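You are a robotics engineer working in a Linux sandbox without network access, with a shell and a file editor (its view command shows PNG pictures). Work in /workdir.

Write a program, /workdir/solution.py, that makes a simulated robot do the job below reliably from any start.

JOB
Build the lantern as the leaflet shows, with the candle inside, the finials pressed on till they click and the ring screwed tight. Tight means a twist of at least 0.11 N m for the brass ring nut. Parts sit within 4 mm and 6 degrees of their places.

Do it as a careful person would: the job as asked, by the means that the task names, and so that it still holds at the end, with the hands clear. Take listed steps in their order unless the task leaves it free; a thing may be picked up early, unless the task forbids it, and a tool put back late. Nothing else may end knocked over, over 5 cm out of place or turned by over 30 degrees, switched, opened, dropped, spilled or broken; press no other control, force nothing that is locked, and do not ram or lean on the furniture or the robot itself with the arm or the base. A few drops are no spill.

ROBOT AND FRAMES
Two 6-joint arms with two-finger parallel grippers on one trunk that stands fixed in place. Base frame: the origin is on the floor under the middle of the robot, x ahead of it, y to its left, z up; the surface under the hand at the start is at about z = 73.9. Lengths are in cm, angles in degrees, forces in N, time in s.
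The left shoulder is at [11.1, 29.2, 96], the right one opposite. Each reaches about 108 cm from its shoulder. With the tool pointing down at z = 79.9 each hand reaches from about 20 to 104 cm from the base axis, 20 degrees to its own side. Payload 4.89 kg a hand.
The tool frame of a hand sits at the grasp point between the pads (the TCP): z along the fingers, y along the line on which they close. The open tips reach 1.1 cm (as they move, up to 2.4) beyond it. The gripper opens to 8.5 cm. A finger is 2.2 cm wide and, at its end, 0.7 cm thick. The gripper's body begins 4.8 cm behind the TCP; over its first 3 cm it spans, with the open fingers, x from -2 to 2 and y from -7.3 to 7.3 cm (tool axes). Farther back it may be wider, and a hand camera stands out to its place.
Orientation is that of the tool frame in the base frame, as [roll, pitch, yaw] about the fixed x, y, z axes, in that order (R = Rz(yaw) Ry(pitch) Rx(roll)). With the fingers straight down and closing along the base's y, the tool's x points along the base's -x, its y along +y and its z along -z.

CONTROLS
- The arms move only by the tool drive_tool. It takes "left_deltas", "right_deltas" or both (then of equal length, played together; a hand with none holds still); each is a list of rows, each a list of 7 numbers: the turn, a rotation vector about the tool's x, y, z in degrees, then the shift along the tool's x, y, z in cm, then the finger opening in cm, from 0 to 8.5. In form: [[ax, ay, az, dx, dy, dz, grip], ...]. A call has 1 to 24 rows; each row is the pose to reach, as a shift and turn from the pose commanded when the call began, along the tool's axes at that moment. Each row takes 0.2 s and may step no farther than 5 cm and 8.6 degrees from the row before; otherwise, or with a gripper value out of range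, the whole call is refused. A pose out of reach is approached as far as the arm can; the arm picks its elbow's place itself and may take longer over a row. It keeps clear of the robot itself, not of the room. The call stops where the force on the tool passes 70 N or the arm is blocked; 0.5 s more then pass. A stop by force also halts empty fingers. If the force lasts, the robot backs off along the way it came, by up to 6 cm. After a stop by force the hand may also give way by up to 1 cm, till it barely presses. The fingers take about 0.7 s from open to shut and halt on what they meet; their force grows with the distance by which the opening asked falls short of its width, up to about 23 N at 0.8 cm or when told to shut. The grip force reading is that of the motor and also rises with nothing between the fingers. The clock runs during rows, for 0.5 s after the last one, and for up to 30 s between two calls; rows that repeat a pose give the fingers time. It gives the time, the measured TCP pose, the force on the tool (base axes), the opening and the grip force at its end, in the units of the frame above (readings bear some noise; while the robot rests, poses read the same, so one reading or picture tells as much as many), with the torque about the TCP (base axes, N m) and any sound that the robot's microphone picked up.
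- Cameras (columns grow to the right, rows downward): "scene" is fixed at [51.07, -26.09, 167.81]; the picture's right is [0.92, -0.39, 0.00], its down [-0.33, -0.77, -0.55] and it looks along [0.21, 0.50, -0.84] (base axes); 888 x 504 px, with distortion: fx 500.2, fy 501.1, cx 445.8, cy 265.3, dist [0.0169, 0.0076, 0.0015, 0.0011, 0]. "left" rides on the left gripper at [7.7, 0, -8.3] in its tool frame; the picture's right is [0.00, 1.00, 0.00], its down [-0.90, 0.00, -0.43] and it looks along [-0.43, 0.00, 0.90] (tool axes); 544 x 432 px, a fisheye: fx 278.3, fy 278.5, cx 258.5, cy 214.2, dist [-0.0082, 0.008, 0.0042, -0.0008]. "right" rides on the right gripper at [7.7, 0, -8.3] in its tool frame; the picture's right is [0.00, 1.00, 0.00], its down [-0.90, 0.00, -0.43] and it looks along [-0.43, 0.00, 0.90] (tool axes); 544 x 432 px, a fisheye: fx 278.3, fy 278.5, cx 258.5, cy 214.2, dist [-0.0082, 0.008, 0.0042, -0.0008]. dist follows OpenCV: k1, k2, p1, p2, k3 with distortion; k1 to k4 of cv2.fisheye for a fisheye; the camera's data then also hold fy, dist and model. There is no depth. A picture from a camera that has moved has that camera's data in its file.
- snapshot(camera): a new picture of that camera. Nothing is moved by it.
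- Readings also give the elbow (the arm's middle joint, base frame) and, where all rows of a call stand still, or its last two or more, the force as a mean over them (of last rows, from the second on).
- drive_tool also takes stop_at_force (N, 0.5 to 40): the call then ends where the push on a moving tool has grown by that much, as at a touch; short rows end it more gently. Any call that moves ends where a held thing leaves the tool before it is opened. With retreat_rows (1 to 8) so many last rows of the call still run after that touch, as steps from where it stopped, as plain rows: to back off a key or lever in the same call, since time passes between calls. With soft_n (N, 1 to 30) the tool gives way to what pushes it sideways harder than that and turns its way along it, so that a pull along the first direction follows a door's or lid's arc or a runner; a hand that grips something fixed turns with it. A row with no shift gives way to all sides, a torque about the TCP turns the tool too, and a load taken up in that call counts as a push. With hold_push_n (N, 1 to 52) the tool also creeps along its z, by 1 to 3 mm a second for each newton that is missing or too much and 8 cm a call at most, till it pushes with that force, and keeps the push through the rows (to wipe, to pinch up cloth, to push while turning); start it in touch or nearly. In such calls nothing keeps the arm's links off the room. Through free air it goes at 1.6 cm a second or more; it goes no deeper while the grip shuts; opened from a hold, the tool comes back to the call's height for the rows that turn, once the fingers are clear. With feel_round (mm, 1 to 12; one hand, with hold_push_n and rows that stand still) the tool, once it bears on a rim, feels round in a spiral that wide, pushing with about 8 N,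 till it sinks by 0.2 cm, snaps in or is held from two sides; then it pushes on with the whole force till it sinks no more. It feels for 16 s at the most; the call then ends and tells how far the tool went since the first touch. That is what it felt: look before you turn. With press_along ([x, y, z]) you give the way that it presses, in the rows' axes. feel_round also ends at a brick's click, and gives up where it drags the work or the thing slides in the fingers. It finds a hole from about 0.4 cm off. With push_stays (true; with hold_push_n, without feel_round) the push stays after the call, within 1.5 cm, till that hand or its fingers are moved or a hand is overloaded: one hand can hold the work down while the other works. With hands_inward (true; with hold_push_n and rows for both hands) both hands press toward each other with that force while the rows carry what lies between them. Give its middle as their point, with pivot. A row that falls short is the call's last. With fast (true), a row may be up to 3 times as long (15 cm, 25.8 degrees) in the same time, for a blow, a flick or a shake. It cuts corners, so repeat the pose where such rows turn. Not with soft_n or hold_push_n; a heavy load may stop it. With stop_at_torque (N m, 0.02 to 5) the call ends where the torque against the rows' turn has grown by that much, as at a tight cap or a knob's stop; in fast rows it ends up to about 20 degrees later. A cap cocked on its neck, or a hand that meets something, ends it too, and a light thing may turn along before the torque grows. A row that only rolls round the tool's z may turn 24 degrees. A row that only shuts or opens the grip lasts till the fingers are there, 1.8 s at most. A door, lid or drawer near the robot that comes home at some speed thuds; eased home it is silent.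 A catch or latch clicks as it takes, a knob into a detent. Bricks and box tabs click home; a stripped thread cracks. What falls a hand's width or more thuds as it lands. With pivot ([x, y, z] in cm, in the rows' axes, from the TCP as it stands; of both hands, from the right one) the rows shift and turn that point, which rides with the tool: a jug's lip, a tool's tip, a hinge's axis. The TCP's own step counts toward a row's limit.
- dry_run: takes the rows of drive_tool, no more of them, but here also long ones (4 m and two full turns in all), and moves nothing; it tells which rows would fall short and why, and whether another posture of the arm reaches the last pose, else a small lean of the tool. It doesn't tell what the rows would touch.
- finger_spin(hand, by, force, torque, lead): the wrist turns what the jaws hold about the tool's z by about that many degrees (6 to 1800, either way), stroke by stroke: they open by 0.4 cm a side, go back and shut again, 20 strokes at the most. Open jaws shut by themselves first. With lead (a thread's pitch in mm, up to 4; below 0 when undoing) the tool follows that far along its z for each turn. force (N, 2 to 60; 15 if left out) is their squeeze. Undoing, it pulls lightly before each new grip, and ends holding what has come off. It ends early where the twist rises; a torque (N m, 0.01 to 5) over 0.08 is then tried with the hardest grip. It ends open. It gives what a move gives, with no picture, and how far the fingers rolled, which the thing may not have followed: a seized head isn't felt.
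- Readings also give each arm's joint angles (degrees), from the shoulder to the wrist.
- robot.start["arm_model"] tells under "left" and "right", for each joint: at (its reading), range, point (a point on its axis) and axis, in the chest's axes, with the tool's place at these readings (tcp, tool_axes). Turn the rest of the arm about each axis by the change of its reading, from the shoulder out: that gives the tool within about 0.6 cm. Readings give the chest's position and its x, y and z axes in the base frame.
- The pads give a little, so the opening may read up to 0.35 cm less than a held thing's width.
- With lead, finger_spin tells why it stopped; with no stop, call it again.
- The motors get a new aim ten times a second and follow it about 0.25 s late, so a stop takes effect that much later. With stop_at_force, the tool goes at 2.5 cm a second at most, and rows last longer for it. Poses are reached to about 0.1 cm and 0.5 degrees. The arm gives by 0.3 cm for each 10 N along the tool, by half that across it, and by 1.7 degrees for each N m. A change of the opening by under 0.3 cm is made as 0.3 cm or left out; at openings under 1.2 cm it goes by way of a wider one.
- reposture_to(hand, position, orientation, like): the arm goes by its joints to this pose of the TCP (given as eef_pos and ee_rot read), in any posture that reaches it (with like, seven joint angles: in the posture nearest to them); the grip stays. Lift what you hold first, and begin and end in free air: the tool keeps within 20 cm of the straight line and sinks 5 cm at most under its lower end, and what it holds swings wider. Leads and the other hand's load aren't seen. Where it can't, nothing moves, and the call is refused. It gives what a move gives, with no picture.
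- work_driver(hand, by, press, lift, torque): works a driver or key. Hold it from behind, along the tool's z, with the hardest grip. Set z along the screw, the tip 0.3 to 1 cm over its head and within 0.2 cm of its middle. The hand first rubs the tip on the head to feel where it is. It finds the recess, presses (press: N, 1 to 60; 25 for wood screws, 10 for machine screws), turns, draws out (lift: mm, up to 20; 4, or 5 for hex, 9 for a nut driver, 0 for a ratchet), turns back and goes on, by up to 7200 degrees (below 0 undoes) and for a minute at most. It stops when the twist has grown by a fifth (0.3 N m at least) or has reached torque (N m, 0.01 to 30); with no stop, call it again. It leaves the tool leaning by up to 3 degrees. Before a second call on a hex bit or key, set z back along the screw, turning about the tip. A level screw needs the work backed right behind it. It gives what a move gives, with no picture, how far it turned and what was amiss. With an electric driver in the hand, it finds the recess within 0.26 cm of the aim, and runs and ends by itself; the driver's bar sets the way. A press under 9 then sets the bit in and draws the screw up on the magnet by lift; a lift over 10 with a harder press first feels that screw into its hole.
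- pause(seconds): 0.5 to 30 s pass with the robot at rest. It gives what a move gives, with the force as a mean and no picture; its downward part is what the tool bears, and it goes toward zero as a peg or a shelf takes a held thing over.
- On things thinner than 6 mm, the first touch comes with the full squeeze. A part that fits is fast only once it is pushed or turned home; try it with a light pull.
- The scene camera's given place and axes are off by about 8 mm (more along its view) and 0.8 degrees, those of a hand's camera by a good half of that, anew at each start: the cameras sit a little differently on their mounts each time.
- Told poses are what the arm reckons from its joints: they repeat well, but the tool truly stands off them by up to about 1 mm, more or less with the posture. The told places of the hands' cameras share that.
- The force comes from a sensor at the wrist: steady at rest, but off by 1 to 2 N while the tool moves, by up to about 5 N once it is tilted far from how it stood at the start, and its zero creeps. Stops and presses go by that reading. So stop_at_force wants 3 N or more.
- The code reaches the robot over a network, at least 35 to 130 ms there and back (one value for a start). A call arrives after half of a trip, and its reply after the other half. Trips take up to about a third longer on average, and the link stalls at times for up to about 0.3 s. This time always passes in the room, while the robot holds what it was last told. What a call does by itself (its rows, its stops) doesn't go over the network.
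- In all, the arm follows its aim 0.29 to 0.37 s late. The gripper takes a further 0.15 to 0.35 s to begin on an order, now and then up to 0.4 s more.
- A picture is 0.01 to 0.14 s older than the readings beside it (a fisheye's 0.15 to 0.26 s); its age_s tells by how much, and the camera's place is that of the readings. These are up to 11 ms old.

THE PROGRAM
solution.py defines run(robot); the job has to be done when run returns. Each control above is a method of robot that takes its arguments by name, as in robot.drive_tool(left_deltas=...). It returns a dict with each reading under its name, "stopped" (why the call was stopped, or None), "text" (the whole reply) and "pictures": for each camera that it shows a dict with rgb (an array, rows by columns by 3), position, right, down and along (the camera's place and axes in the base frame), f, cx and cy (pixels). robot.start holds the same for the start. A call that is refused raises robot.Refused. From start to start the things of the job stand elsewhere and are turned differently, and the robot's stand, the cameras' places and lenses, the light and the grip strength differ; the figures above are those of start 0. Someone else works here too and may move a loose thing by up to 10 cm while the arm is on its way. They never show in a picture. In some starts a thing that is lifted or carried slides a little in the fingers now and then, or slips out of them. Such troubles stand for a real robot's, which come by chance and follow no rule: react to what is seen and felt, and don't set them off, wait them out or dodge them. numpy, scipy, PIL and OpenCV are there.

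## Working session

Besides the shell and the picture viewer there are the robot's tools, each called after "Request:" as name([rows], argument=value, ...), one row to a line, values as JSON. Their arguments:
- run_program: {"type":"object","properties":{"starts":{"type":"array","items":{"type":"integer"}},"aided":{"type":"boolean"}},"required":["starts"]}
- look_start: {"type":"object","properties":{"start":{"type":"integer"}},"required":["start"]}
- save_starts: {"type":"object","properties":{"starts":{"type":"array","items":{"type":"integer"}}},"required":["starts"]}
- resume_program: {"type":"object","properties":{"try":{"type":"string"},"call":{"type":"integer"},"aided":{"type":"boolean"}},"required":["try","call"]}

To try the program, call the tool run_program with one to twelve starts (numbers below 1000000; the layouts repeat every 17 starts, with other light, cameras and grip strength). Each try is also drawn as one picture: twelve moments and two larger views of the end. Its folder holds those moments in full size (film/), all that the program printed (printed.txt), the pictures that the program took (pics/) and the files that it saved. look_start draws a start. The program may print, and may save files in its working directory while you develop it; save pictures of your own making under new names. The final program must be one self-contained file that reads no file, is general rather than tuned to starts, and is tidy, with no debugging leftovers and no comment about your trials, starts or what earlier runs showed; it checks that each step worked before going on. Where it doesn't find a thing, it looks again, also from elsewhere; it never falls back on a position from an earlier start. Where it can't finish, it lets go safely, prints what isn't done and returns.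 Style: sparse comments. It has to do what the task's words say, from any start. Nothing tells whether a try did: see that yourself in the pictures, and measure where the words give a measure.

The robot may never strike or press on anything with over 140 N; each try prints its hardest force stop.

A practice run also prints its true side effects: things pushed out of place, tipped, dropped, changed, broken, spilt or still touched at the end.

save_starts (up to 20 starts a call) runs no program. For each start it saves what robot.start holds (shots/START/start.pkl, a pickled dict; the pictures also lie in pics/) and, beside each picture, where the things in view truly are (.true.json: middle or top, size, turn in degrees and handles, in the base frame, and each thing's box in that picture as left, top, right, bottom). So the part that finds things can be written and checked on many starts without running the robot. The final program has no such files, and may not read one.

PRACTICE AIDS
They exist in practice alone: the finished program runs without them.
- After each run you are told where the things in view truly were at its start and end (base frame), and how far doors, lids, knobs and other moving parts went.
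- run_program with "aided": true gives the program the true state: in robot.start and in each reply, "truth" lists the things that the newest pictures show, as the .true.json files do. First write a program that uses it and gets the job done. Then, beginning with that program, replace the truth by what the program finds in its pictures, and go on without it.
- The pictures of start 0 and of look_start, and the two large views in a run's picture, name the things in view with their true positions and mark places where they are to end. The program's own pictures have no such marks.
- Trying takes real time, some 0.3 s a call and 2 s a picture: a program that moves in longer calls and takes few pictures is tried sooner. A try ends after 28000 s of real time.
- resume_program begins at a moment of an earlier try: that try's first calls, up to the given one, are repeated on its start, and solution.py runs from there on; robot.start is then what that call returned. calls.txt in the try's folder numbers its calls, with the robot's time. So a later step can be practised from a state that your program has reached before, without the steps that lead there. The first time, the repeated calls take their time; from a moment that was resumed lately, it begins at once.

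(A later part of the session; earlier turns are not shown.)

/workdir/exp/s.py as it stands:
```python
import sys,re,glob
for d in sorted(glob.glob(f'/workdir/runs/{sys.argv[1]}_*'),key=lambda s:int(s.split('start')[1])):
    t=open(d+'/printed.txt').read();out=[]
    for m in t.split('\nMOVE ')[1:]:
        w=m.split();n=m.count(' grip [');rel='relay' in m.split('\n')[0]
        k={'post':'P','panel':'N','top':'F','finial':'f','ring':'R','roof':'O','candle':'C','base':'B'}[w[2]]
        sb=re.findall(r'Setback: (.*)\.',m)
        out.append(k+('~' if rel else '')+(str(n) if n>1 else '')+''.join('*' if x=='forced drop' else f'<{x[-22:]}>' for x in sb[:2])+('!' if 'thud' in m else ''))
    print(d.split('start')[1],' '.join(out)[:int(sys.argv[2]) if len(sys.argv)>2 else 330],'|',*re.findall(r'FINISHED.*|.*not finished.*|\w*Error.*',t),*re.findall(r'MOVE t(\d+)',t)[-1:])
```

Request:
run_program(starts=[256,257,258,259,260,261,262,263,264,265,266,267])

```text
start 256: the program ran to its end; ended at 1011 s after 411 calls; force stops 0; side effects: none; picture: runs/056_start256/film.png
truly, at the start (base frame, cm): lantern base middle [77.6, -45.3, 74.4], turned -127.0 degrees; grooved post middle [99.1, -17.7, 80.9], turned -127.0 degrees; lantern panel middle [68.7, -53.7, 79.3], turned -36.0 degrees; grooved post middle [95.8, -22.2, 80.9], turned 53.0 degrees; lantern panel middle [66.0, -57.5, 79.3], turned -36.0 degrees; grooved post middle [92.4, -26.7, 80.9], turned -37.0 degrees; lantern panel middle [63.3, -61.2, 79.3], turned -36.0 degrees; grooved post middle [89.0, -31.1, 80.9], turned 143.0 degrees; lantern panel middle [60.6, -64.9, 79.3], turned -36.0 degrees; battery candle middle [99.3, -2.0, 76.0], turned 102.0 degrees; top frame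 middle [50.1, -49.0, 73.7], turned -53.0 degrees; lantern roof middle [42.9, -69.8, 76.3], turned 164.0 degrees; pointed finial middle [66.8, -39.5, 74.0], turned -133.0 degrees; pointed finial middle [88.5, -15.5, 74.0], turned 135.0 degrees; pointed finial middle [82.0, -27.1, 74.0], turned 96.0 degrees; pointed finial middle [92.3, -37.5, 74.1], turned -128.0 degrees
truly, at the end (base frame, cm): lantern base middle [77.6, -45.2, 74.4], turned -127.0 degrees; grooved post middle [71.5, -46.0, 81.5], turned -37.0 degrees; lantern panel middle [74.1, -42.6, 81.1], turned 52.0 degrees; grooved post middle [76.8, -39.0, 81.5], turned -127.0 degrees; lantern panel middle [75.0, -48.8, 81.1], turned -37.0 degrees; grooved post middle [78.5, -51.4, 81.5], turned 53.0 degrees; lantern panel middle [81.2, -47.9, 81.1], turned -127.0 degrees; lantern panel middle [80.3, -41.7, 81.1], turned -37.0 degrees; battery candle middle [77.7, -45.2, 77.0], turned -78.0 degrees; top frame middle [77.6, -45.3, 87.3], turned 53.0 degrees; lantern roof middle [77.6, -45.3, 90.1], turned -126.0 degrees; pointed finial middle [71.5, -46.0, 89.2], turned 157.0 degrees; pointed finial middle [83.8, -44.4, 89.2], turned 137.0 degrees; pointed finial middle [78.5, -51.4, 89.2], turned -87.0 degrees; pointed finial middle [76.8, -39.0, 89.2], turned 134.0 degrees; brass ring nut middle [77.6, -45.3, 94.4], turned 99.0 degrees

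start 257: the program ran to its end; ended at 1037 s after 455 calls; force stops 0; side effects: none; picture: runs/056_start257/film.png
truly, at the start (base frame, cm): lantern base middle [79.9, -3.1, 75.7], turned 14.0 degrees; grooved post middle [82.4, 32.4, 82.2], turned -72.0 degrees; lantern panel middle [86.5, -29.4, 80.6], turned -26.0 degrees; grooved post middle [84.2, 27.1, 82.2], turned 108.0 degrees; lantern panel middle [84.5, -33.6, 80.6], turned -26.0 degrees; grooved post middle [85.9, 21.8, 82.2], turned 18.0 degrees; lantern panel middle [82.5, -37.7, 80.6], turned -26.0 degrees; grooved post middle [87.7, 16.5, 82.2], turned -162.0 degrees; lantern panel middle [80.5, -41.9, 80.6], turned -26.0 degrees; battery candle middle [59.0, -18.5, 77.3], turned 170.0 degrees; top frame middle [68.5, -25.1, 75.0], turned 168.0 degrees; lantern roof middle [61.6, -39.9, 77.5], turned 104.0 degrees; pointed finial middle [72.3, 11.5, 75.3], turned -97.0 degrees; pointed finial middle [60.6, -2.1, 75.3], turned 112.0 degrees; pointed finial middle [100.1, 34.9, 75.3], turned 148.0 degrees; pointed finial middle [90.8, 7.9, 75.3], turned -3.0 degrees
truly, at the end (base frame, cm): lantern base middle [79.9, -3.0, 75.7], turned 14.0 degrees; grooved post middle [85.2, -6.3, 82.8], turned 104.0 degrees; lantern panel middle [84.2, -2.0, 82.4], turned 103.0 degrees; grooved post middle [74.6, 0.2, 82.8], turned -75.0 degrees; lantern panel middle [81.0, -7.3, 82.4], turned 13.0 degrees; grooved post middle [76.7, -8.3, 82.8], turned 14.0 degrees; lantern panel middle [75.7, -4.0, 82.4], turned -76.0 degrees; grooved post middle [83.2, 2.3, 82.8], turned -164.0 degrees; lantern panel middle [78.9, 1.2, 82.4], turned 13.0 degrees; battery candle middle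 [79.9, -3.0, 78.3], turned 162.0 degrees; top frame middle [79.9, -3.0, 88.6], turned -167.0 degrees; lantern roof middle [79.9, -2.9, 91.3], turned -77.0 degrees; pointed finial middle [83.2, 2.3, 90.4], turned 124.0 degrees; pointed finial middle [85.2, -6.3, 90.4], turned -130.0 degrees; pointed finial middle [74.6, 0.2, 90.4], turned 146.0 degrees; pointed finial middle [76.7, -8.3, 90.4], turned -177.0 degrees

start 258: the program ran to its end; ended at 1019 s after 432 calls; force stops 0; side effects: none; picture: runs/056_start258/film.png
truly, at the start (base frame, cm): lantern base middle [88.0, 6.3, 76.0], turned 83.0 degrees; grooved post middle [89.2, 48.1, 82.5], turned -97.0 degrees; lantern panel middle [92.1, -12.5, 80.9], turned -3.0 degrees; grooved post middle [88.5, 42.6, 82.5], turned 83.0 degrees; lantern panel middle [91.9, -17.1, 80.9], turned -3.0 degrees; grooved post middle [87.9, 37.0, 82.5], turned -7.0 degrees; lantern panel middle [91.7, -21.7, 80.9], turned -3.0 degrees; grooved post middle [87.2, 31.5, 82.5], turned 173.0 degrees; lantern panel middle [91.5, -26.3, 80.9], turned -3.0 degrees; battery candle middle [74.0, 19.6, 77.6], turned 51.0 degrees; top frame middle [74.8, -14.6, 75.3], turned -158.0 degrees; lantern roof middle [75.6, -36.0, 77.8], turned -92.0 degrees; pointed finial middle [78.9, 35.7, 75.6], turned -48.0 degrees; pointed finial middle [74.3, 39.0, 75.6], turned -111.0 degrees; pointed finial middle [97.4, 49.7, 75.6], turned 89.0 degrees; pointed finial middle [84.8, 23.0, 75.6], turned 137.0 degrees
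truly, at the end (base frame, cm): lantern base middle [74.4, 3.2, 76.0], turned -179.0 degrees; grooved post middle [70.0, 7.6, 83.1], turned -90.0 degrees; lantern panel middle [70.0, 3.2, 82.7], turned -90.0 degrees; lantern panel middle [74.4, 7.6, 82.7], turned 0.0 degrees; grooved post middle [78.9, -1.2, 83.1], turned 90.0 degrees; lantern panel middle [74.5, -1.2, 82.7], turned 0.0 degrees; grooved post middle [70.0, -1.2, 83.1], turned 1.0 degrees; lantern panel middle [78.8, 3.2, 82.7], turned -90.0 degrees; battery candle middle [74.4, 3.2, 78.6], turned 126.0 degrees; top frame middle [74.4, 3.2, 88.9], turned 89.0 degrees; lantern roof middle [74.4, 3.3, 91.6], turned -90.0 degrees; pointed finial middle [78.9, -1.2, 90.7], turned -174.0 degrees; pointed finial middle [78.8, 7.6, 90.7], turned 144.0 degrees; pointed finial middle [70.0, 7.6, 90.7], turned -169.0 degrees; pointed finial middle [70.0, -1.2, 90.7], turned -174.0 degrees; brass ring nut middle [74.4, 3.3, 95.9], turned 90.0 degrees

start 259: the program ran to its end; ended at 1060 s after 453 calls; force stops 0; side effects: none; picture: runs/056_start259/film.png
truly, at the start (base frame, cm): lantern base middle [80.1, 9.6, 76.0], turned -135.0 degrees; grooved post middle [90.0, 41.6, 82.5], turned -101.0 degrees; lantern panel middle [86.2, -12.6, 80.9], turned -1.0 degrees; grooved post middle [89.0, 36.1, 82.5], turned 79.0 degrees; lantern panel middle [86.1, -17.2, 80.9], turned -1.0 degrees; grooved post middle [87.9, 30.6, 82.5], turned -11.0 degrees; lantern panel middle [86.0, -21.8, 80.9], turned -1.0 degrees; grooved post middle [86.8, 25.1, 82.5], turned 169.0 degrees; lantern panel middle [86.0, -26.4, 80.9], turned -1.0 degrees; battery candle middle [98.8, 33.7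, 77.6], turned 133.0 degrees; top frame middle [71.3, -8.8, 75.3], turned 176.0 degrees; lantern roof middle [69.1, -28.4, 77.8], turned 71.0 degrees; pointed finial middle [74.0, 50.4, 75.6], turned 119.0 degrees; pointed finial middle [67.2, 54.3, 75.6], turned -82.0 degrees; pointed finial middle [77.4, 39.4, 75.6], turned 39.0 degrees; pointed finial middle [72.2, 26.8, 75.6], turned 137.0 degrees
truly, at the end (base frame, cm): lantern base middle [71.5, 7.5, 76.0], turned -4.0 degrees; grooved post middle [76.2, 11.6, 83.1], turned 176.0 degrees; lantern panel middle [75.9, 7.3, 82.7], turned -94.0 degrees; grooved post middle [75.6, 2.8, 83.1], turned 86.0 degrees; lantern panel middle [67.0, 7.8, 82.7], turned -94.0 degrees; grooved post middle [67.4, 12.3, 83.1], turned -94.0 degrees; lantern panel middle [71.8, 11.9, 82.7], turned -4.0 degrees; grooved post middle [66.7, 3.5, 83.1], turned -4.0 degrees; lantern panel middle [71.2, 3.2, 82.7], turned -5.0 degrees; battery candle middle [71.5, 7.5, 78.6], turned -77.0 degrees; top frame middle [71.5, 7.6, 88.9], turned -5.0 degrees; lantern roof middle [71.5, 7.7, 91.6], turned -94.0 degrees; pointed finial middle [66.7, 3.5, 90.8], turned -171.0 degrees; pointed finial middle [76.2, 11.6, 90.8], turned 143.0 degrees; pointed finial middle [67.4, 12.3, 90.8], turned 77.0 degrees; pointed finial middle [75.6, 2.8, 90.8], turned -145.0 degrees

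start 260: the program ran to its end; ended at 1162 s after 511 calls; force stops 0; side effects: none; picture: runs/056_start260/film.png
truly, at the start (base frame, cm): lantern base middle [90.3, 11.9, 74.4], turned -91.0 degrees; grooved post middle [94.6, 47.5, 80.9], turned -107.0 degrees; lantern panel middle [93.4, -11.4, 79.3], turned 6.0 degrees; grooved post middle [93.0, 42.2, 80.9], turned 73.0 degrees; lantern panel middle [93.8, -16.0, 79.3], turned 6.0 degrees; grooved post middle [91.4, 36.8, 80.9], turned -17.0 degrees; lantern panel middle [94.3, -20.5, 79.3], turned 6.0 degrees; grooved post middle [89.8, 31.4, 80.9], turned 163.0 degrees; lantern panel middle [94.7, -25.1, 79.3], turned 6.0 degrees; battery candle middle [86.3, 0.0, 76.0], turned 166.0 degrees; top frame middle [72.5, 2.2, 73.7], turned 21.0 degrees; lantern roof middle [80.6, -21.6, 76.3], turned 13.0 degrees; pointed finial middle [72.2, 14.9, 74.1], turned 148.0 degrees; pointed finial middle [75.3, 44.1, 74.1], turned 22.0 degrees; pointed finial middle [83.6, 40.7, 74.1], turned 25.0 degrees; pointed finial middle [81.5, 22.6, 74.1], turned 137.0 degrees
truly, at the end (base frame, cm): lantern base middle [77.1, -2.1, 74.4], turned 136.0 degrees; grooved post middle [70.8, -2.2, 81.5], turned -43.0 degrees; lantern panel middle [80.2, 1.1, 81.1], turned -44.0 degrees; grooved post middle [83.3, -1.9, 81.5], turned 136.0 degrees; grooved post middle [77.2, -8.3, 81.5], turned 46.0 degrees; lantern panel middle [74.0, -5.3, 81.1], turned 136.0 degrees; grooved post middle [77.0, 4.2, 81.5], turned -132.0 degrees; battery candle middle [77.1, -2.1, 77.0], turned -101.0 degrees; top frame middle [77.0, -2.1, 87.3], turned 46.0 degrees; lantern roof middle [77.1, -2.0, 90.1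], turned 136.0 degrees; pointed finial middle [83.3, -1.9, 89.2], turned -106.0 degrees; pointed finial middle [77.0, 4.2, 89.2], turned 113.0 degrees; pointed finial middle [70.8, -2.2, 89.2], turned -170.0 degrees; pointed finial middle [77.2, -8.3, 89.2], turned -170.0 degrees; brass ring nut middle [77.1, -2.0, 94.4], turned 87.0 degrees

start 261: the program ran to its end; ended at 1334 s after 581 calls; force stops 0; side effects: none; picture: runs/056_start261/film.png
truly, at the start (base frame, cm): lantern base middle [82.4, 22.1, 74.4], turned -85.0 degrees; grooved post middle [83.3, 52.3, 80.9], turned -74.0 degrees; lantern panel middle [90.9, -6.3, 79.3], turned 9.0 degrees; grooved post middle [84.9, 46.9, 80.9], turned 106.0 degrees; lantern panel middle [91.6, -10.8, 79.3], turned 9.0 degrees; grooved post middle [86.4, 41.5, 80.9], turned 16.0 degrees; lantern panel middle [92.2, -15.4, 79.3], turned 9.0 degrees; grooved post middle [88.0, 36.2, 80.9], turned -164.0 degrees; lantern panel middle [92.9, -19.9, 79.3], turned 9.0 degrees; battery candle middle [72.4, 37.8, 76.0], turned 177.0 degrees; top frame middle [83.6, 3.6, 73.7], turned 10.0 degrees; lantern roof middle [91.9, -29.8, 76.3], turned -58.0 degrees; pointed finial middle [90.7, 61.4, 74.1], turned -119.0 degrees; pointed finial middle [64.7, 55.7, 74.1], turned -170.0 degrees; pointed finial middle [72.6, 31.9, 74.1], turned -169.0 degrees; pointed finial middle [74.2, 4.4, 74.1], turned -16.0 degrees
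truly, at the end (base frame, cm): lantern base middle [77.9, -6.8, 74.4], turned 9.0 degrees; grooved post middle [72.9, -3.1, 81.5], turned -81.0 degrees; lantern panel middle [73.6, -7.5, 81.1], turned 99.0 degrees; lantern panel middle [77.2, -2.3, 81.1], turned 9.0 degrees; grooved post middle [83.0, -10.4, 81.5], turned 99.0 degrees; lantern panel middle [78.7, -11.1, 81.1], turned 9.0 degrees; grooved post middle [74.2, -11.8, 81.5], turned 8.0 degrees; lantern panel middle [82.3, -6.1, 81.1], turned 99.0 degrees; battery candle middle [77.9, -6.8, 77.0], turned 101.0 degrees; top frame middle [78.0, -6.7, 87.3], turned 8.0 degrees; lantern roof middle [78.0, -6.7, 90.1], turned -171.0 degrees; pointed finial middle [81.6, -1.7, 89.2], turned 122.0 degrees; pointed finial middle [74.2, -11.8, 89.2], turned -160.0 degrees; pointed finial middle [83.0, -10.4, 89.2], turned -122.0 degrees; pointed finial middle [72.9, -3.1, 89.2], turned 109.0 degrees; brass ring nut middle [78.0, -6.7, 94.4], turned 129.0 degrees

start 262: the program ran to its end; ended at 1048 s after 452 calls; force stops 0; side effects: none; picture: runs/056_start262/film.png
truly, at the start (base frame, cm): lantern base middle [87.7, 10.1, 74.6], turned -82.0 degrees; grooved post middle [90.5, 42.7, 81.1], turned -91.0 degrees; lantern panel middle [87.2, -14.3, 79.5], turned -15.0 degrees; grooved post middle [90.4, 37.1, 81.1], turned 89.0 degrees; lantern panel middle [86.0, -18.7, 79.5], turned -15.0 degrees; grooved post middle [90.3, 31.5, 81.1], turned -1.0 degrees; lantern panel middle [84.8, -23.2, 79.5], turned -15.0 degrees; grooved post middle [90.1, 25.9, 81.1], turned 179.0 degrees; lantern panel middle [83.7, -27.6, 79.5], turned -15.0 degrees; battery candle middle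 [74.0, 18.7, 76.2], turned -162.0 degrees; top frame middle [69.0, -12.9, 73.9], turned -24.0 degrees; lantern roof middle [73.4, -28.9, 76.4], turned 160.0 degrees; pointed finial middle [89.7, 52.0, 74.2], turned 117.0 degrees; pointed finial middle [105.6, 32.6, 74.2], turned -29.0 degrees; pointed finial middle [83.0, 32.1, 74.2], turned 130.0 degrees; pointed finial middle [67.3, 8.2, 74.2], turned 77.0 degrees
truly, at the end (base frame, cm): lantern base middle [72.9, -7.7, 74.6], turned 133.0 degrees; grooved post middle [66.7, -7.5, 81.7], turned -46.0 degrees; lantern panel middle [69.9, -4.5, 81.3], turned -137.0 degrees; grooved post middle [73.2, -1.5, 81.7], turned -137.0 degrees; grooved post middle [72.7, -14.0, 81.7], turned 44.0 degrees; lantern panel middle [69.7, -10.7, 81.3], turned -48.0 degrees; battery candle middle [73.0, -7.8, 77.2], turned -102.0 degrees; top frame middle [72.9, -7.7, 87.5], turned -47.0 degrees; lantern roof middle [72.9, -7.6, 90.2], turned 131.0 degrees; pointed finial middle [72.7, -14.0, 89.4], turned -69.0 degrees; pointed finial middle [66.7, -7.5, 89.4], turned -158.0 degrees; pointed finial middle [73.2, -1.5, 89.4], turned 128.0 degrees; pointed finial middle [79.2, -8.0, 89.4], turned 111.0 degrees; brass ring nut middle [72.9, -7.6, 94.5], turned 81.0 degrees

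start 263: the program ran to its end; ended at 1082 s after 450 calls; force stops 0; side effects: none; picture: runs/056_start263/film.png
truly, at the start (base frame, cm): lantern base middle [76.7, 6.0, 75.5], turned -67.0 degrees; grooved post middle [90.9, 38.8, 82.0], turned -96.0 degrees; lantern panel middle [87.5, -17.3, 80.4], turned -11.0 degrees; grooved post middle [90.3, 33.3, 82.0], turned 84.0 degrees; lantern panel middle [86.6, -21.8, 80.4], turned -11.0 degrees; grooved post middle [89.7, 27.7, 82.0], turned -6.0 degrees; lantern panel middle [85.7, -26.3, 80.4], turned -11.0 degrees; grooved post middle [89.2, 22.1, 82.0], turned 174.0 degrees; lantern panel middle [84.9, -30.8, 80.4], turned -11.0 degrees; battery candle middle [63.7, 21.6, 77.1], turned 60.0 degrees; top frame middle [73.6, -12.9, 74.8], turned 88.0 degrees; lantern roof middle [72.6, -34.7, 77.4], turned 69.0 degrees; pointed finial middle [64.1, 30.2, 75.2], turned 162.0 degrees; pointed finial middle [76.1, 29.3, 75.2], turned 16.0 degrees; pointed finial middle [76.7, 38.2, 75.2], turned 45.0 degrees; pointed finial middle [91.1, 6.2, 75.2], turned -62.0 degrees
truly, at the end (base frame, cm): lantern base middle [75.0, 2.7, 75.5], turned -2.0 degrees; grooved post middle [70.4, -1.6, 82.6], turned -2.0 degrees; lantern panel middle [70.6, 2.8, 82.2], turned 87.0 degrees; lantern panel middle [74.9, -1.8, 82.2], turned -3.0 degrees; grooved post middle [79.2, -1.9, 82.6], turned 88.0 degrees; lantern panel middle [79.4, 2.5, 82.2], turned 87.0 degrees; grooved post middle [70.8, 7.3, 82.6], turned -92.0 degrees; lantern panel middle [75.1, 7.1, 82.2], turned -3.0 degrees; top frame middle [75.0, 2.7, 88.4], turned 87.0 degrees; lantern roof middle [75.1, 2.8, 91.2], turned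 177.0 degrees; pointed finial middle [70.8, 7.3, 90.3], turned 130.0 degrees; pointed finial middle [79.6, 6.9, 90.3], turned 128.0 degrees; pointed finial middle [79.2, -1.9, 90.3], turned -175.0 degrees; pointed finial middle [70.4, -1.6, 90.3], turned -179.0 degrees; brass ring nut middle [75.1, 2.8, 95.5], turned 87.0 degrees

start 264: the program ran to its end; ended at 1057 s after 468 calls; force stops 0; side effects: none; picture: runs/056_start264/film.png
truly, at the start (base frame, cm): lantern base middle [87.1, 0.4, 74.4], turned -96.0 degrees; grooved post middle [96.8, 31.8, 80.9], turned -107.0 degrees; lantern panel middle [88.8, -16.3, 79.3], turned -12.0 degrees; grooved post middle [95.2, 26.4, 80.9], turned 73.0 degrees; lantern panel middle [87.9, -20.8, 79.3], turned -12.0 degrees; grooved post middle [93.5, 21.1, 80.9], turned -17.0 degrees; lantern panel middle [86.9, -25.3, 79.3], turned -12.0 degrees; grooved post middle [91.9, 15.7, 80.9], turned 163.0 degrees; lantern panel middle [86.0, -29.8, 79.3], turned -12.0 degrees; battery candle middle [66.9, 9.5, 76.0], turned -1.0 degrees; top frame middle [67.2, -6.0, 73.7], turned 104.0 degrees; lantern roof middle [68.2, -25.5, 76.3], turned 128.0 degrees; pointed finial middle [81.1, 34.8, 74.0], turned 168.0 degrees; pointed finial middle [88.6, 45.9, 74.0], turned -93.0 degrees; pointed finial middle [91.5, 40.0, 74.0], turned -132.0 degrees; pointed finial middle [77.1, 10.4, 74.0], turned 110.0 degrees
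truly, at the end (base frame, cm): lantern base middle [77.1, -4.2, 74.4], turned 37.0 degrees; grooved post middle [70.8, -3.3, 81.5], turned -53.0 degrees; lantern panel middle [80.6, -1.6, 81.1], turned 126.0 degrees; grooved post middle [76.2, -10.4, 81.5], turned 37.0 degrees; lantern panel middle [74.4, -0.7, 81.1], turned 36.0 degrees; grooved post middle [77.9, 2.0, 81.5], turned -142.0 degrees; lantern panel middle [73.5, -6.9, 81.1], turned 127.0 degrees; battery candle middle [77.2, -4.2, 77.0], turned -91.0 degrees; top frame middle [77.0, -4.2, 87.3], turned 127.0 degrees; lantern roof middle [77.0, -4.2, 90.1], turned -144.0 degrees; pointed finial middle [77.9, 2.0, 89.2], turned -148.0 degrees; pointed finial middle [70.8, -3.3, 89.2], turned 108.0 degrees; pointed finial middle [76.2, -10.4, 89.2], turned 119.0 degrees; pointed finial middle [83.3, -5.0, 89.2], turned 101.0 degrees; brass ring nut middle [77.0, -4.2, 94.4], turned 85.0 degrees

start 265: the program ran to its end; ended at 1114 s after 479 calls; force stops 0; side effects: none; picture: runs/056_start265/film.png
truly, at the start (base frame, cm): lantern base middle [85.6, 7.9, 75.5], turned 98.0 degrees; grooved post middle [86.7, 42.6, 82.0], turned -76.0 degrees; lantern panel middle [91.0, -7.3, 80.4], turned 33.0 degrees; grooved post middle [88.1, 37.2, 82.0], turned 104.0 degrees; lantern panel middle [93.6, -11.1, 80.4], turned 33.0 degrees; grooved post middle [89.5, 31.8, 82.0], turned 14.0 degrees; lantern panel middle [96.1, -15.0, 80.4], turned 33.0 degrees; grooved post middle [90.9, 26.4, 82.0], turned -166.0 degrees; lantern panel middle [98.6, -18.9, 80.4], turned 33.0 degrees; battery candle middle [64.4, 13.3, 77.1], turned 151.0 degrees; top frame middle [69.6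, -12.7, 74.8], turned 175.0 degrees; lantern roof middle [67.9, -33.4, 77.3], turned 25.0 degrees; pointed finial middle [66.5, 25.8, 75.1], turned 24.0 degrees; pointed finial middle [79.9, 19.4, 75.1], turned 99.0 degrees; pointed finial middle [72.1, -0.7, 75.1], turned 177.0 degrees; pointed finial middle [67.0, -0.2, 75.1], turned 96.0 degrees
truly, at the end (base frame, cm): lantern base middle [73.3, -14.4, 75.5], turned -43.0 degrees; grooved post middle [73.2, -8.2, 82.6], turned -133.0 degrees; lantern panel middle [76.5, -17.4, 82.2], turned 46.0 degrees; grooved post middle [79.6, -14.2, 82.6], turned 136.0 degrees; grooved post middle [73.5, -20.6, 82.6], turned 47.0 degrees; lantern panel middle [70.2, -17.6, 82.2], turned 136.0 degrees; grooved post middle [67.1, -14.5, 82.6], turned -45.0 degrees; battery candle middle [73.3, -14.4, 78.1], turned -134.0 degrees; top frame middle [73.3, -14.3, 88.4], turned 137.0 degrees; lantern roof middle [73.4, -14.3, 91.1], turned -133.0 degrees; pointed finial middle [67.1, -14.5, 90.2], turned 140.0 degrees; pointed finial middle [79.6, -14.2, 90.2], turned 98.0 degrees; pointed finial middle [73.4, -20.6, 90.3], turned -75.0 degrees; pointed finial middle [73.2, -8.2, 90.2], turned -176.0 degrees; brass ring nut middle [73.4, -14.3, 95.4], turned -58.0 degrees

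start 266: the program ran to its end; ended at 1151 s after 475 calls; force stops 0; side effects: none; picture: runs/056_start266/film.png
truly, at the start (base frame, cm): lantern base middle [72.2, 22.9, 74.5], turned -95.0 degrees; grooved post middle [77.3, 60.2, 81.0], turned -60.0 degrees; lantern panel middle [90.6, 6.1, 79.4], turned 13.0 degrees; grooved post middle [80.1, 55.4, 81.0], turned 120.0 degrees; lantern panel middle [91.7, 1.6, 79.4], turned 13.0 degrees; grooved post middle [82.8, 50.5, 81.0], turned 30.0 degrees; lantern panel middle [92.7, -2.9, 79.4], turned 13.0 degrees; grooved post middle [85.6, 45.6, 81.0], turned -150.0 degrees; lantern panel middle [93.8, -7.3, 79.4], turned 13.0 degrees; battery candle middle [60.5, 38.7, 76.1], turned -147.0 degrees; top frame middle [74.9, 0.6, 73.8], turned -159.0 degrees; lantern roof middle [83.0, -17.5, 76.4], turned 40.0 degrees; pointed finial middle [73.9, 71.5, 74.1], turned 171.0 degrees; pointed finial middle [68.4, 44.5, 74.1], turned 132.0 degrees; pointed finial middle [85.0, 28.8, 74.1], turned 99.0 degrees; pointed finial middle [69.6, 34.4, 74.1], turned -75.0 degrees
truly, at the end (base frame, cm): lantern base middle [75.1, 1.1, 74.5], turned 11.0 degrees; grooved post middle [70.0, 4.6, 81.6], turned -79.0 degrees; lantern panel middle [79.5, 1.9, 81.2], turned -79.0 degrees; lantern panel middle [76.0, -3.3, 81.2], turned 11.0 degrees; grooved post middle [71.6, -4.1, 81.6], turned 9.0 degrees; lantern panel middle [74.3, 5.4, 81.2], turned 11.0 degrees; grooved post middle [80.3, -2.4, 81.6], turned 100.0 degrees; lantern panel middle [70.8, 0.2, 81.2], turned -79.0 degrees; battery candle middle [75.1, 1.1, 77.1], turned -178.0 degrees; top frame middle [75.1, 1.0, 87.4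], turned -80.0 degrees; lantern roof middle [75.1, 1.0, 90.2], turned 100.0 degrees; pointed finial middle [70.0, 4.6, 89.3], turned -172.0 degrees; pointed finial middle [71.6, -4.1, 89.3], turned -164.0 degrees; pointed finial middle [78.6, 6.2, 89.3], turned 121.0 degrees; pointed finial middle [80.3, -2.4, 89.3], turned -147.0 degrees; brass ring nut middle [75.1, 1.0, 94.5], turned 90.0 degrees

start 267: the program ran to its end; ended at 1451 s after 650 calls; force stops 0; side effects: none; picture: runs/056_start267/film.png
truly, at the start (base frame, cm): lantern base middle [86.0, 19.3, 74.3], turned -85.0 degrees; grooved post middle [88.8, 55.5, 80.8], turned -88.0 degrees; lantern panel middle [86.1, 3.6, 79.2], turned 27.0 degrees; grooved post middle [89.0, 49.9, 80.8], turned 92.0 degrees; lantern panel middle [88.2, -0.5, 79.2], turned 27.0 degrees; grooved post middle [89.1, 44.3, 80.8], turned 2.0 degrees; lantern panel middle [90.3, -4.6, 79.2], turned 27.0 degrees; grooved post middle [89.3, 38.8, 80.8], turned -178.0 degrees; lantern panel middle [92.4, -8.7, 79.2], turned 27.0 degrees; battery candle middle [92.4, 31.5, 75.9], turned 144.0 degrees; top frame middle [72.4, -4.7, 73.6], turned 125.0 degrees; lantern roof middle [70.7, 10.1, 76.2], turned -71.0 degrees; pointed finial middle [72.0, 41.5, 74.0], turned 118.0 degrees; pointed finial middle [83.1, 38.6, 74.0], turned 37.0 degrees; pointed finial middle [66.0, 38.5, 74.0], turned 118.0 degrees; pointed finial middle [70.1, 19.1, 74.0], turned 112.0 degrees
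truly, at the end (base frame, cm): lantern base middle [74.1, -8.9, 74.3], turned -86.0 degrees; grooved post middle [78.8, -13.0, 81.4], turned 92.0 degrees; lantern panel middle [78.5, -8.7, 81.0], turned -87.0 degrees; grooved post middle [69.9, -13.5, 81.4], turned 4.0 degrees; lantern panel middle [74.4, -13.3, 81.0], turned 3.0 degrees; grooved post middle [69.5, -4.8, 81.4], turned -86.0 degrees; lantern panel middle [73.8, -4.5, 81.0], turned 3.0 degrees; grooved post middle [78.3, -4.2, 81.4], turned -176.0 degrees; lantern panel middle [69.7, -9.1, 81.0], turned 92.0 degrees; battery candle middle [74.1, -9.0, 76.9], turned -142.0 degrees; top frame middle [74.1, -8.9, 87.2], turned 2.0 degrees; lantern roof middle [74.1, -8.9, 90.0], turned 92.0 degrees; pointed finial middle [69.9, -13.6, 89.2], turned 174.0 degrees; pointed finial middle [69.5, -4.8, 89.1], turned -172.0 degrees; pointed finial middle [78.8, -13.0, 89.1], turned 176.0 degrees; pointed finial middle [78.3, -4.2, 89.1], turned 102.0 degrees
```

```bash
cd /workdir && python exp/s.py 056 330 | head -150
```

```text
256 C P P P P N N N N F f2 f2 f~ f2 f~ f2 O R~ R2 | FINISHED [] 1007.2 758
257 C P P P P N N N N F f2 f~ f2 f~ f2 f~ f2 O R~<ped out of the fingers> R~ R2 | FINISHED [] 1033.3 803
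258 R~ B~ C P P P P3 N N N N F f2 f2 f2 f~ f2 O R~ R2 | FINISHED [] 1011.6 774
259 B~ C P P P P N N N N F f2 f2 f2 f~ f2 O R~<ped out of the fingers> R~ R2 | FINISHED [] 1051.8 818
260 F~ C~ B~ C P P P<ped out of the fingers> P P N N N N F2 f2 f2 f~ f2 f~ f2 O R~ R2 | FINISHED [] 1156.6 931
261 F~<ped out of the fingers> F~ B~ C P P<ped out of the fingers> P<ped out of the fingers> P P P N N N N F f2 f2 f~ f2 f~ f2 O R~ R2 | FINISHED [] 1331.0 1098
262 F~ B~ C P P P P N N N N F f2 f2 f~ f2 f~ f f2 O R~ R2 | FINISHED [] 1044.7 816
263 B~ C P P P P N N N N F f~ f2 f~ f2 f~ f2 f~ f2 O R~ R2 | FINISHED [] 1078.0 841
264 F~ B~ C P P P P<st is not where it was> P N N<ped out of the fingers> N N N F<ped out of the fingers> F f2 f2 f2 f2 O R~ R2 | FINISHED [] 1053.4 823
265 F~ B~ C P P P P N N N N F f2 f2 f5 f~ f2 O R~ R<ped out of the fingers> R2 | FINISHED [] 1108.4 876
266 F~<s missed the top frame> F~ B~ C P P P P N N N N F f2 f2 f2 f~ f2 O R~ R~ R2 | FINISHED [] 1147.0 914
267 F~<ped out of the fingers> B~ C P<ck is not where it was> P<ped out of the fingers> P<ck is not where it was> P P P<ck is not where it was> P3 P~ P N N N N F<me is not where it was> F f2 f2 f2 f~ f2 O R~ R2 | FINISHED [] 1447.2 1218
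```

```bash
cd /workdir && diff -r src src_056 && echo same; python exp/lint.py; wc -l src/*.py
```

```text
same
2209 lines; 0 over 120; max 120
   254 src/a_geometry.py
   153 src/b_arm.py
   124 src/c_parts.py
   279 src/d_vision.py
   261 src/e_chart.py
   118 src/f_plan.py
   308 src/g_moves.py
   285 src/h_scout.py
   427 src/i_build.py
  2209 total
```

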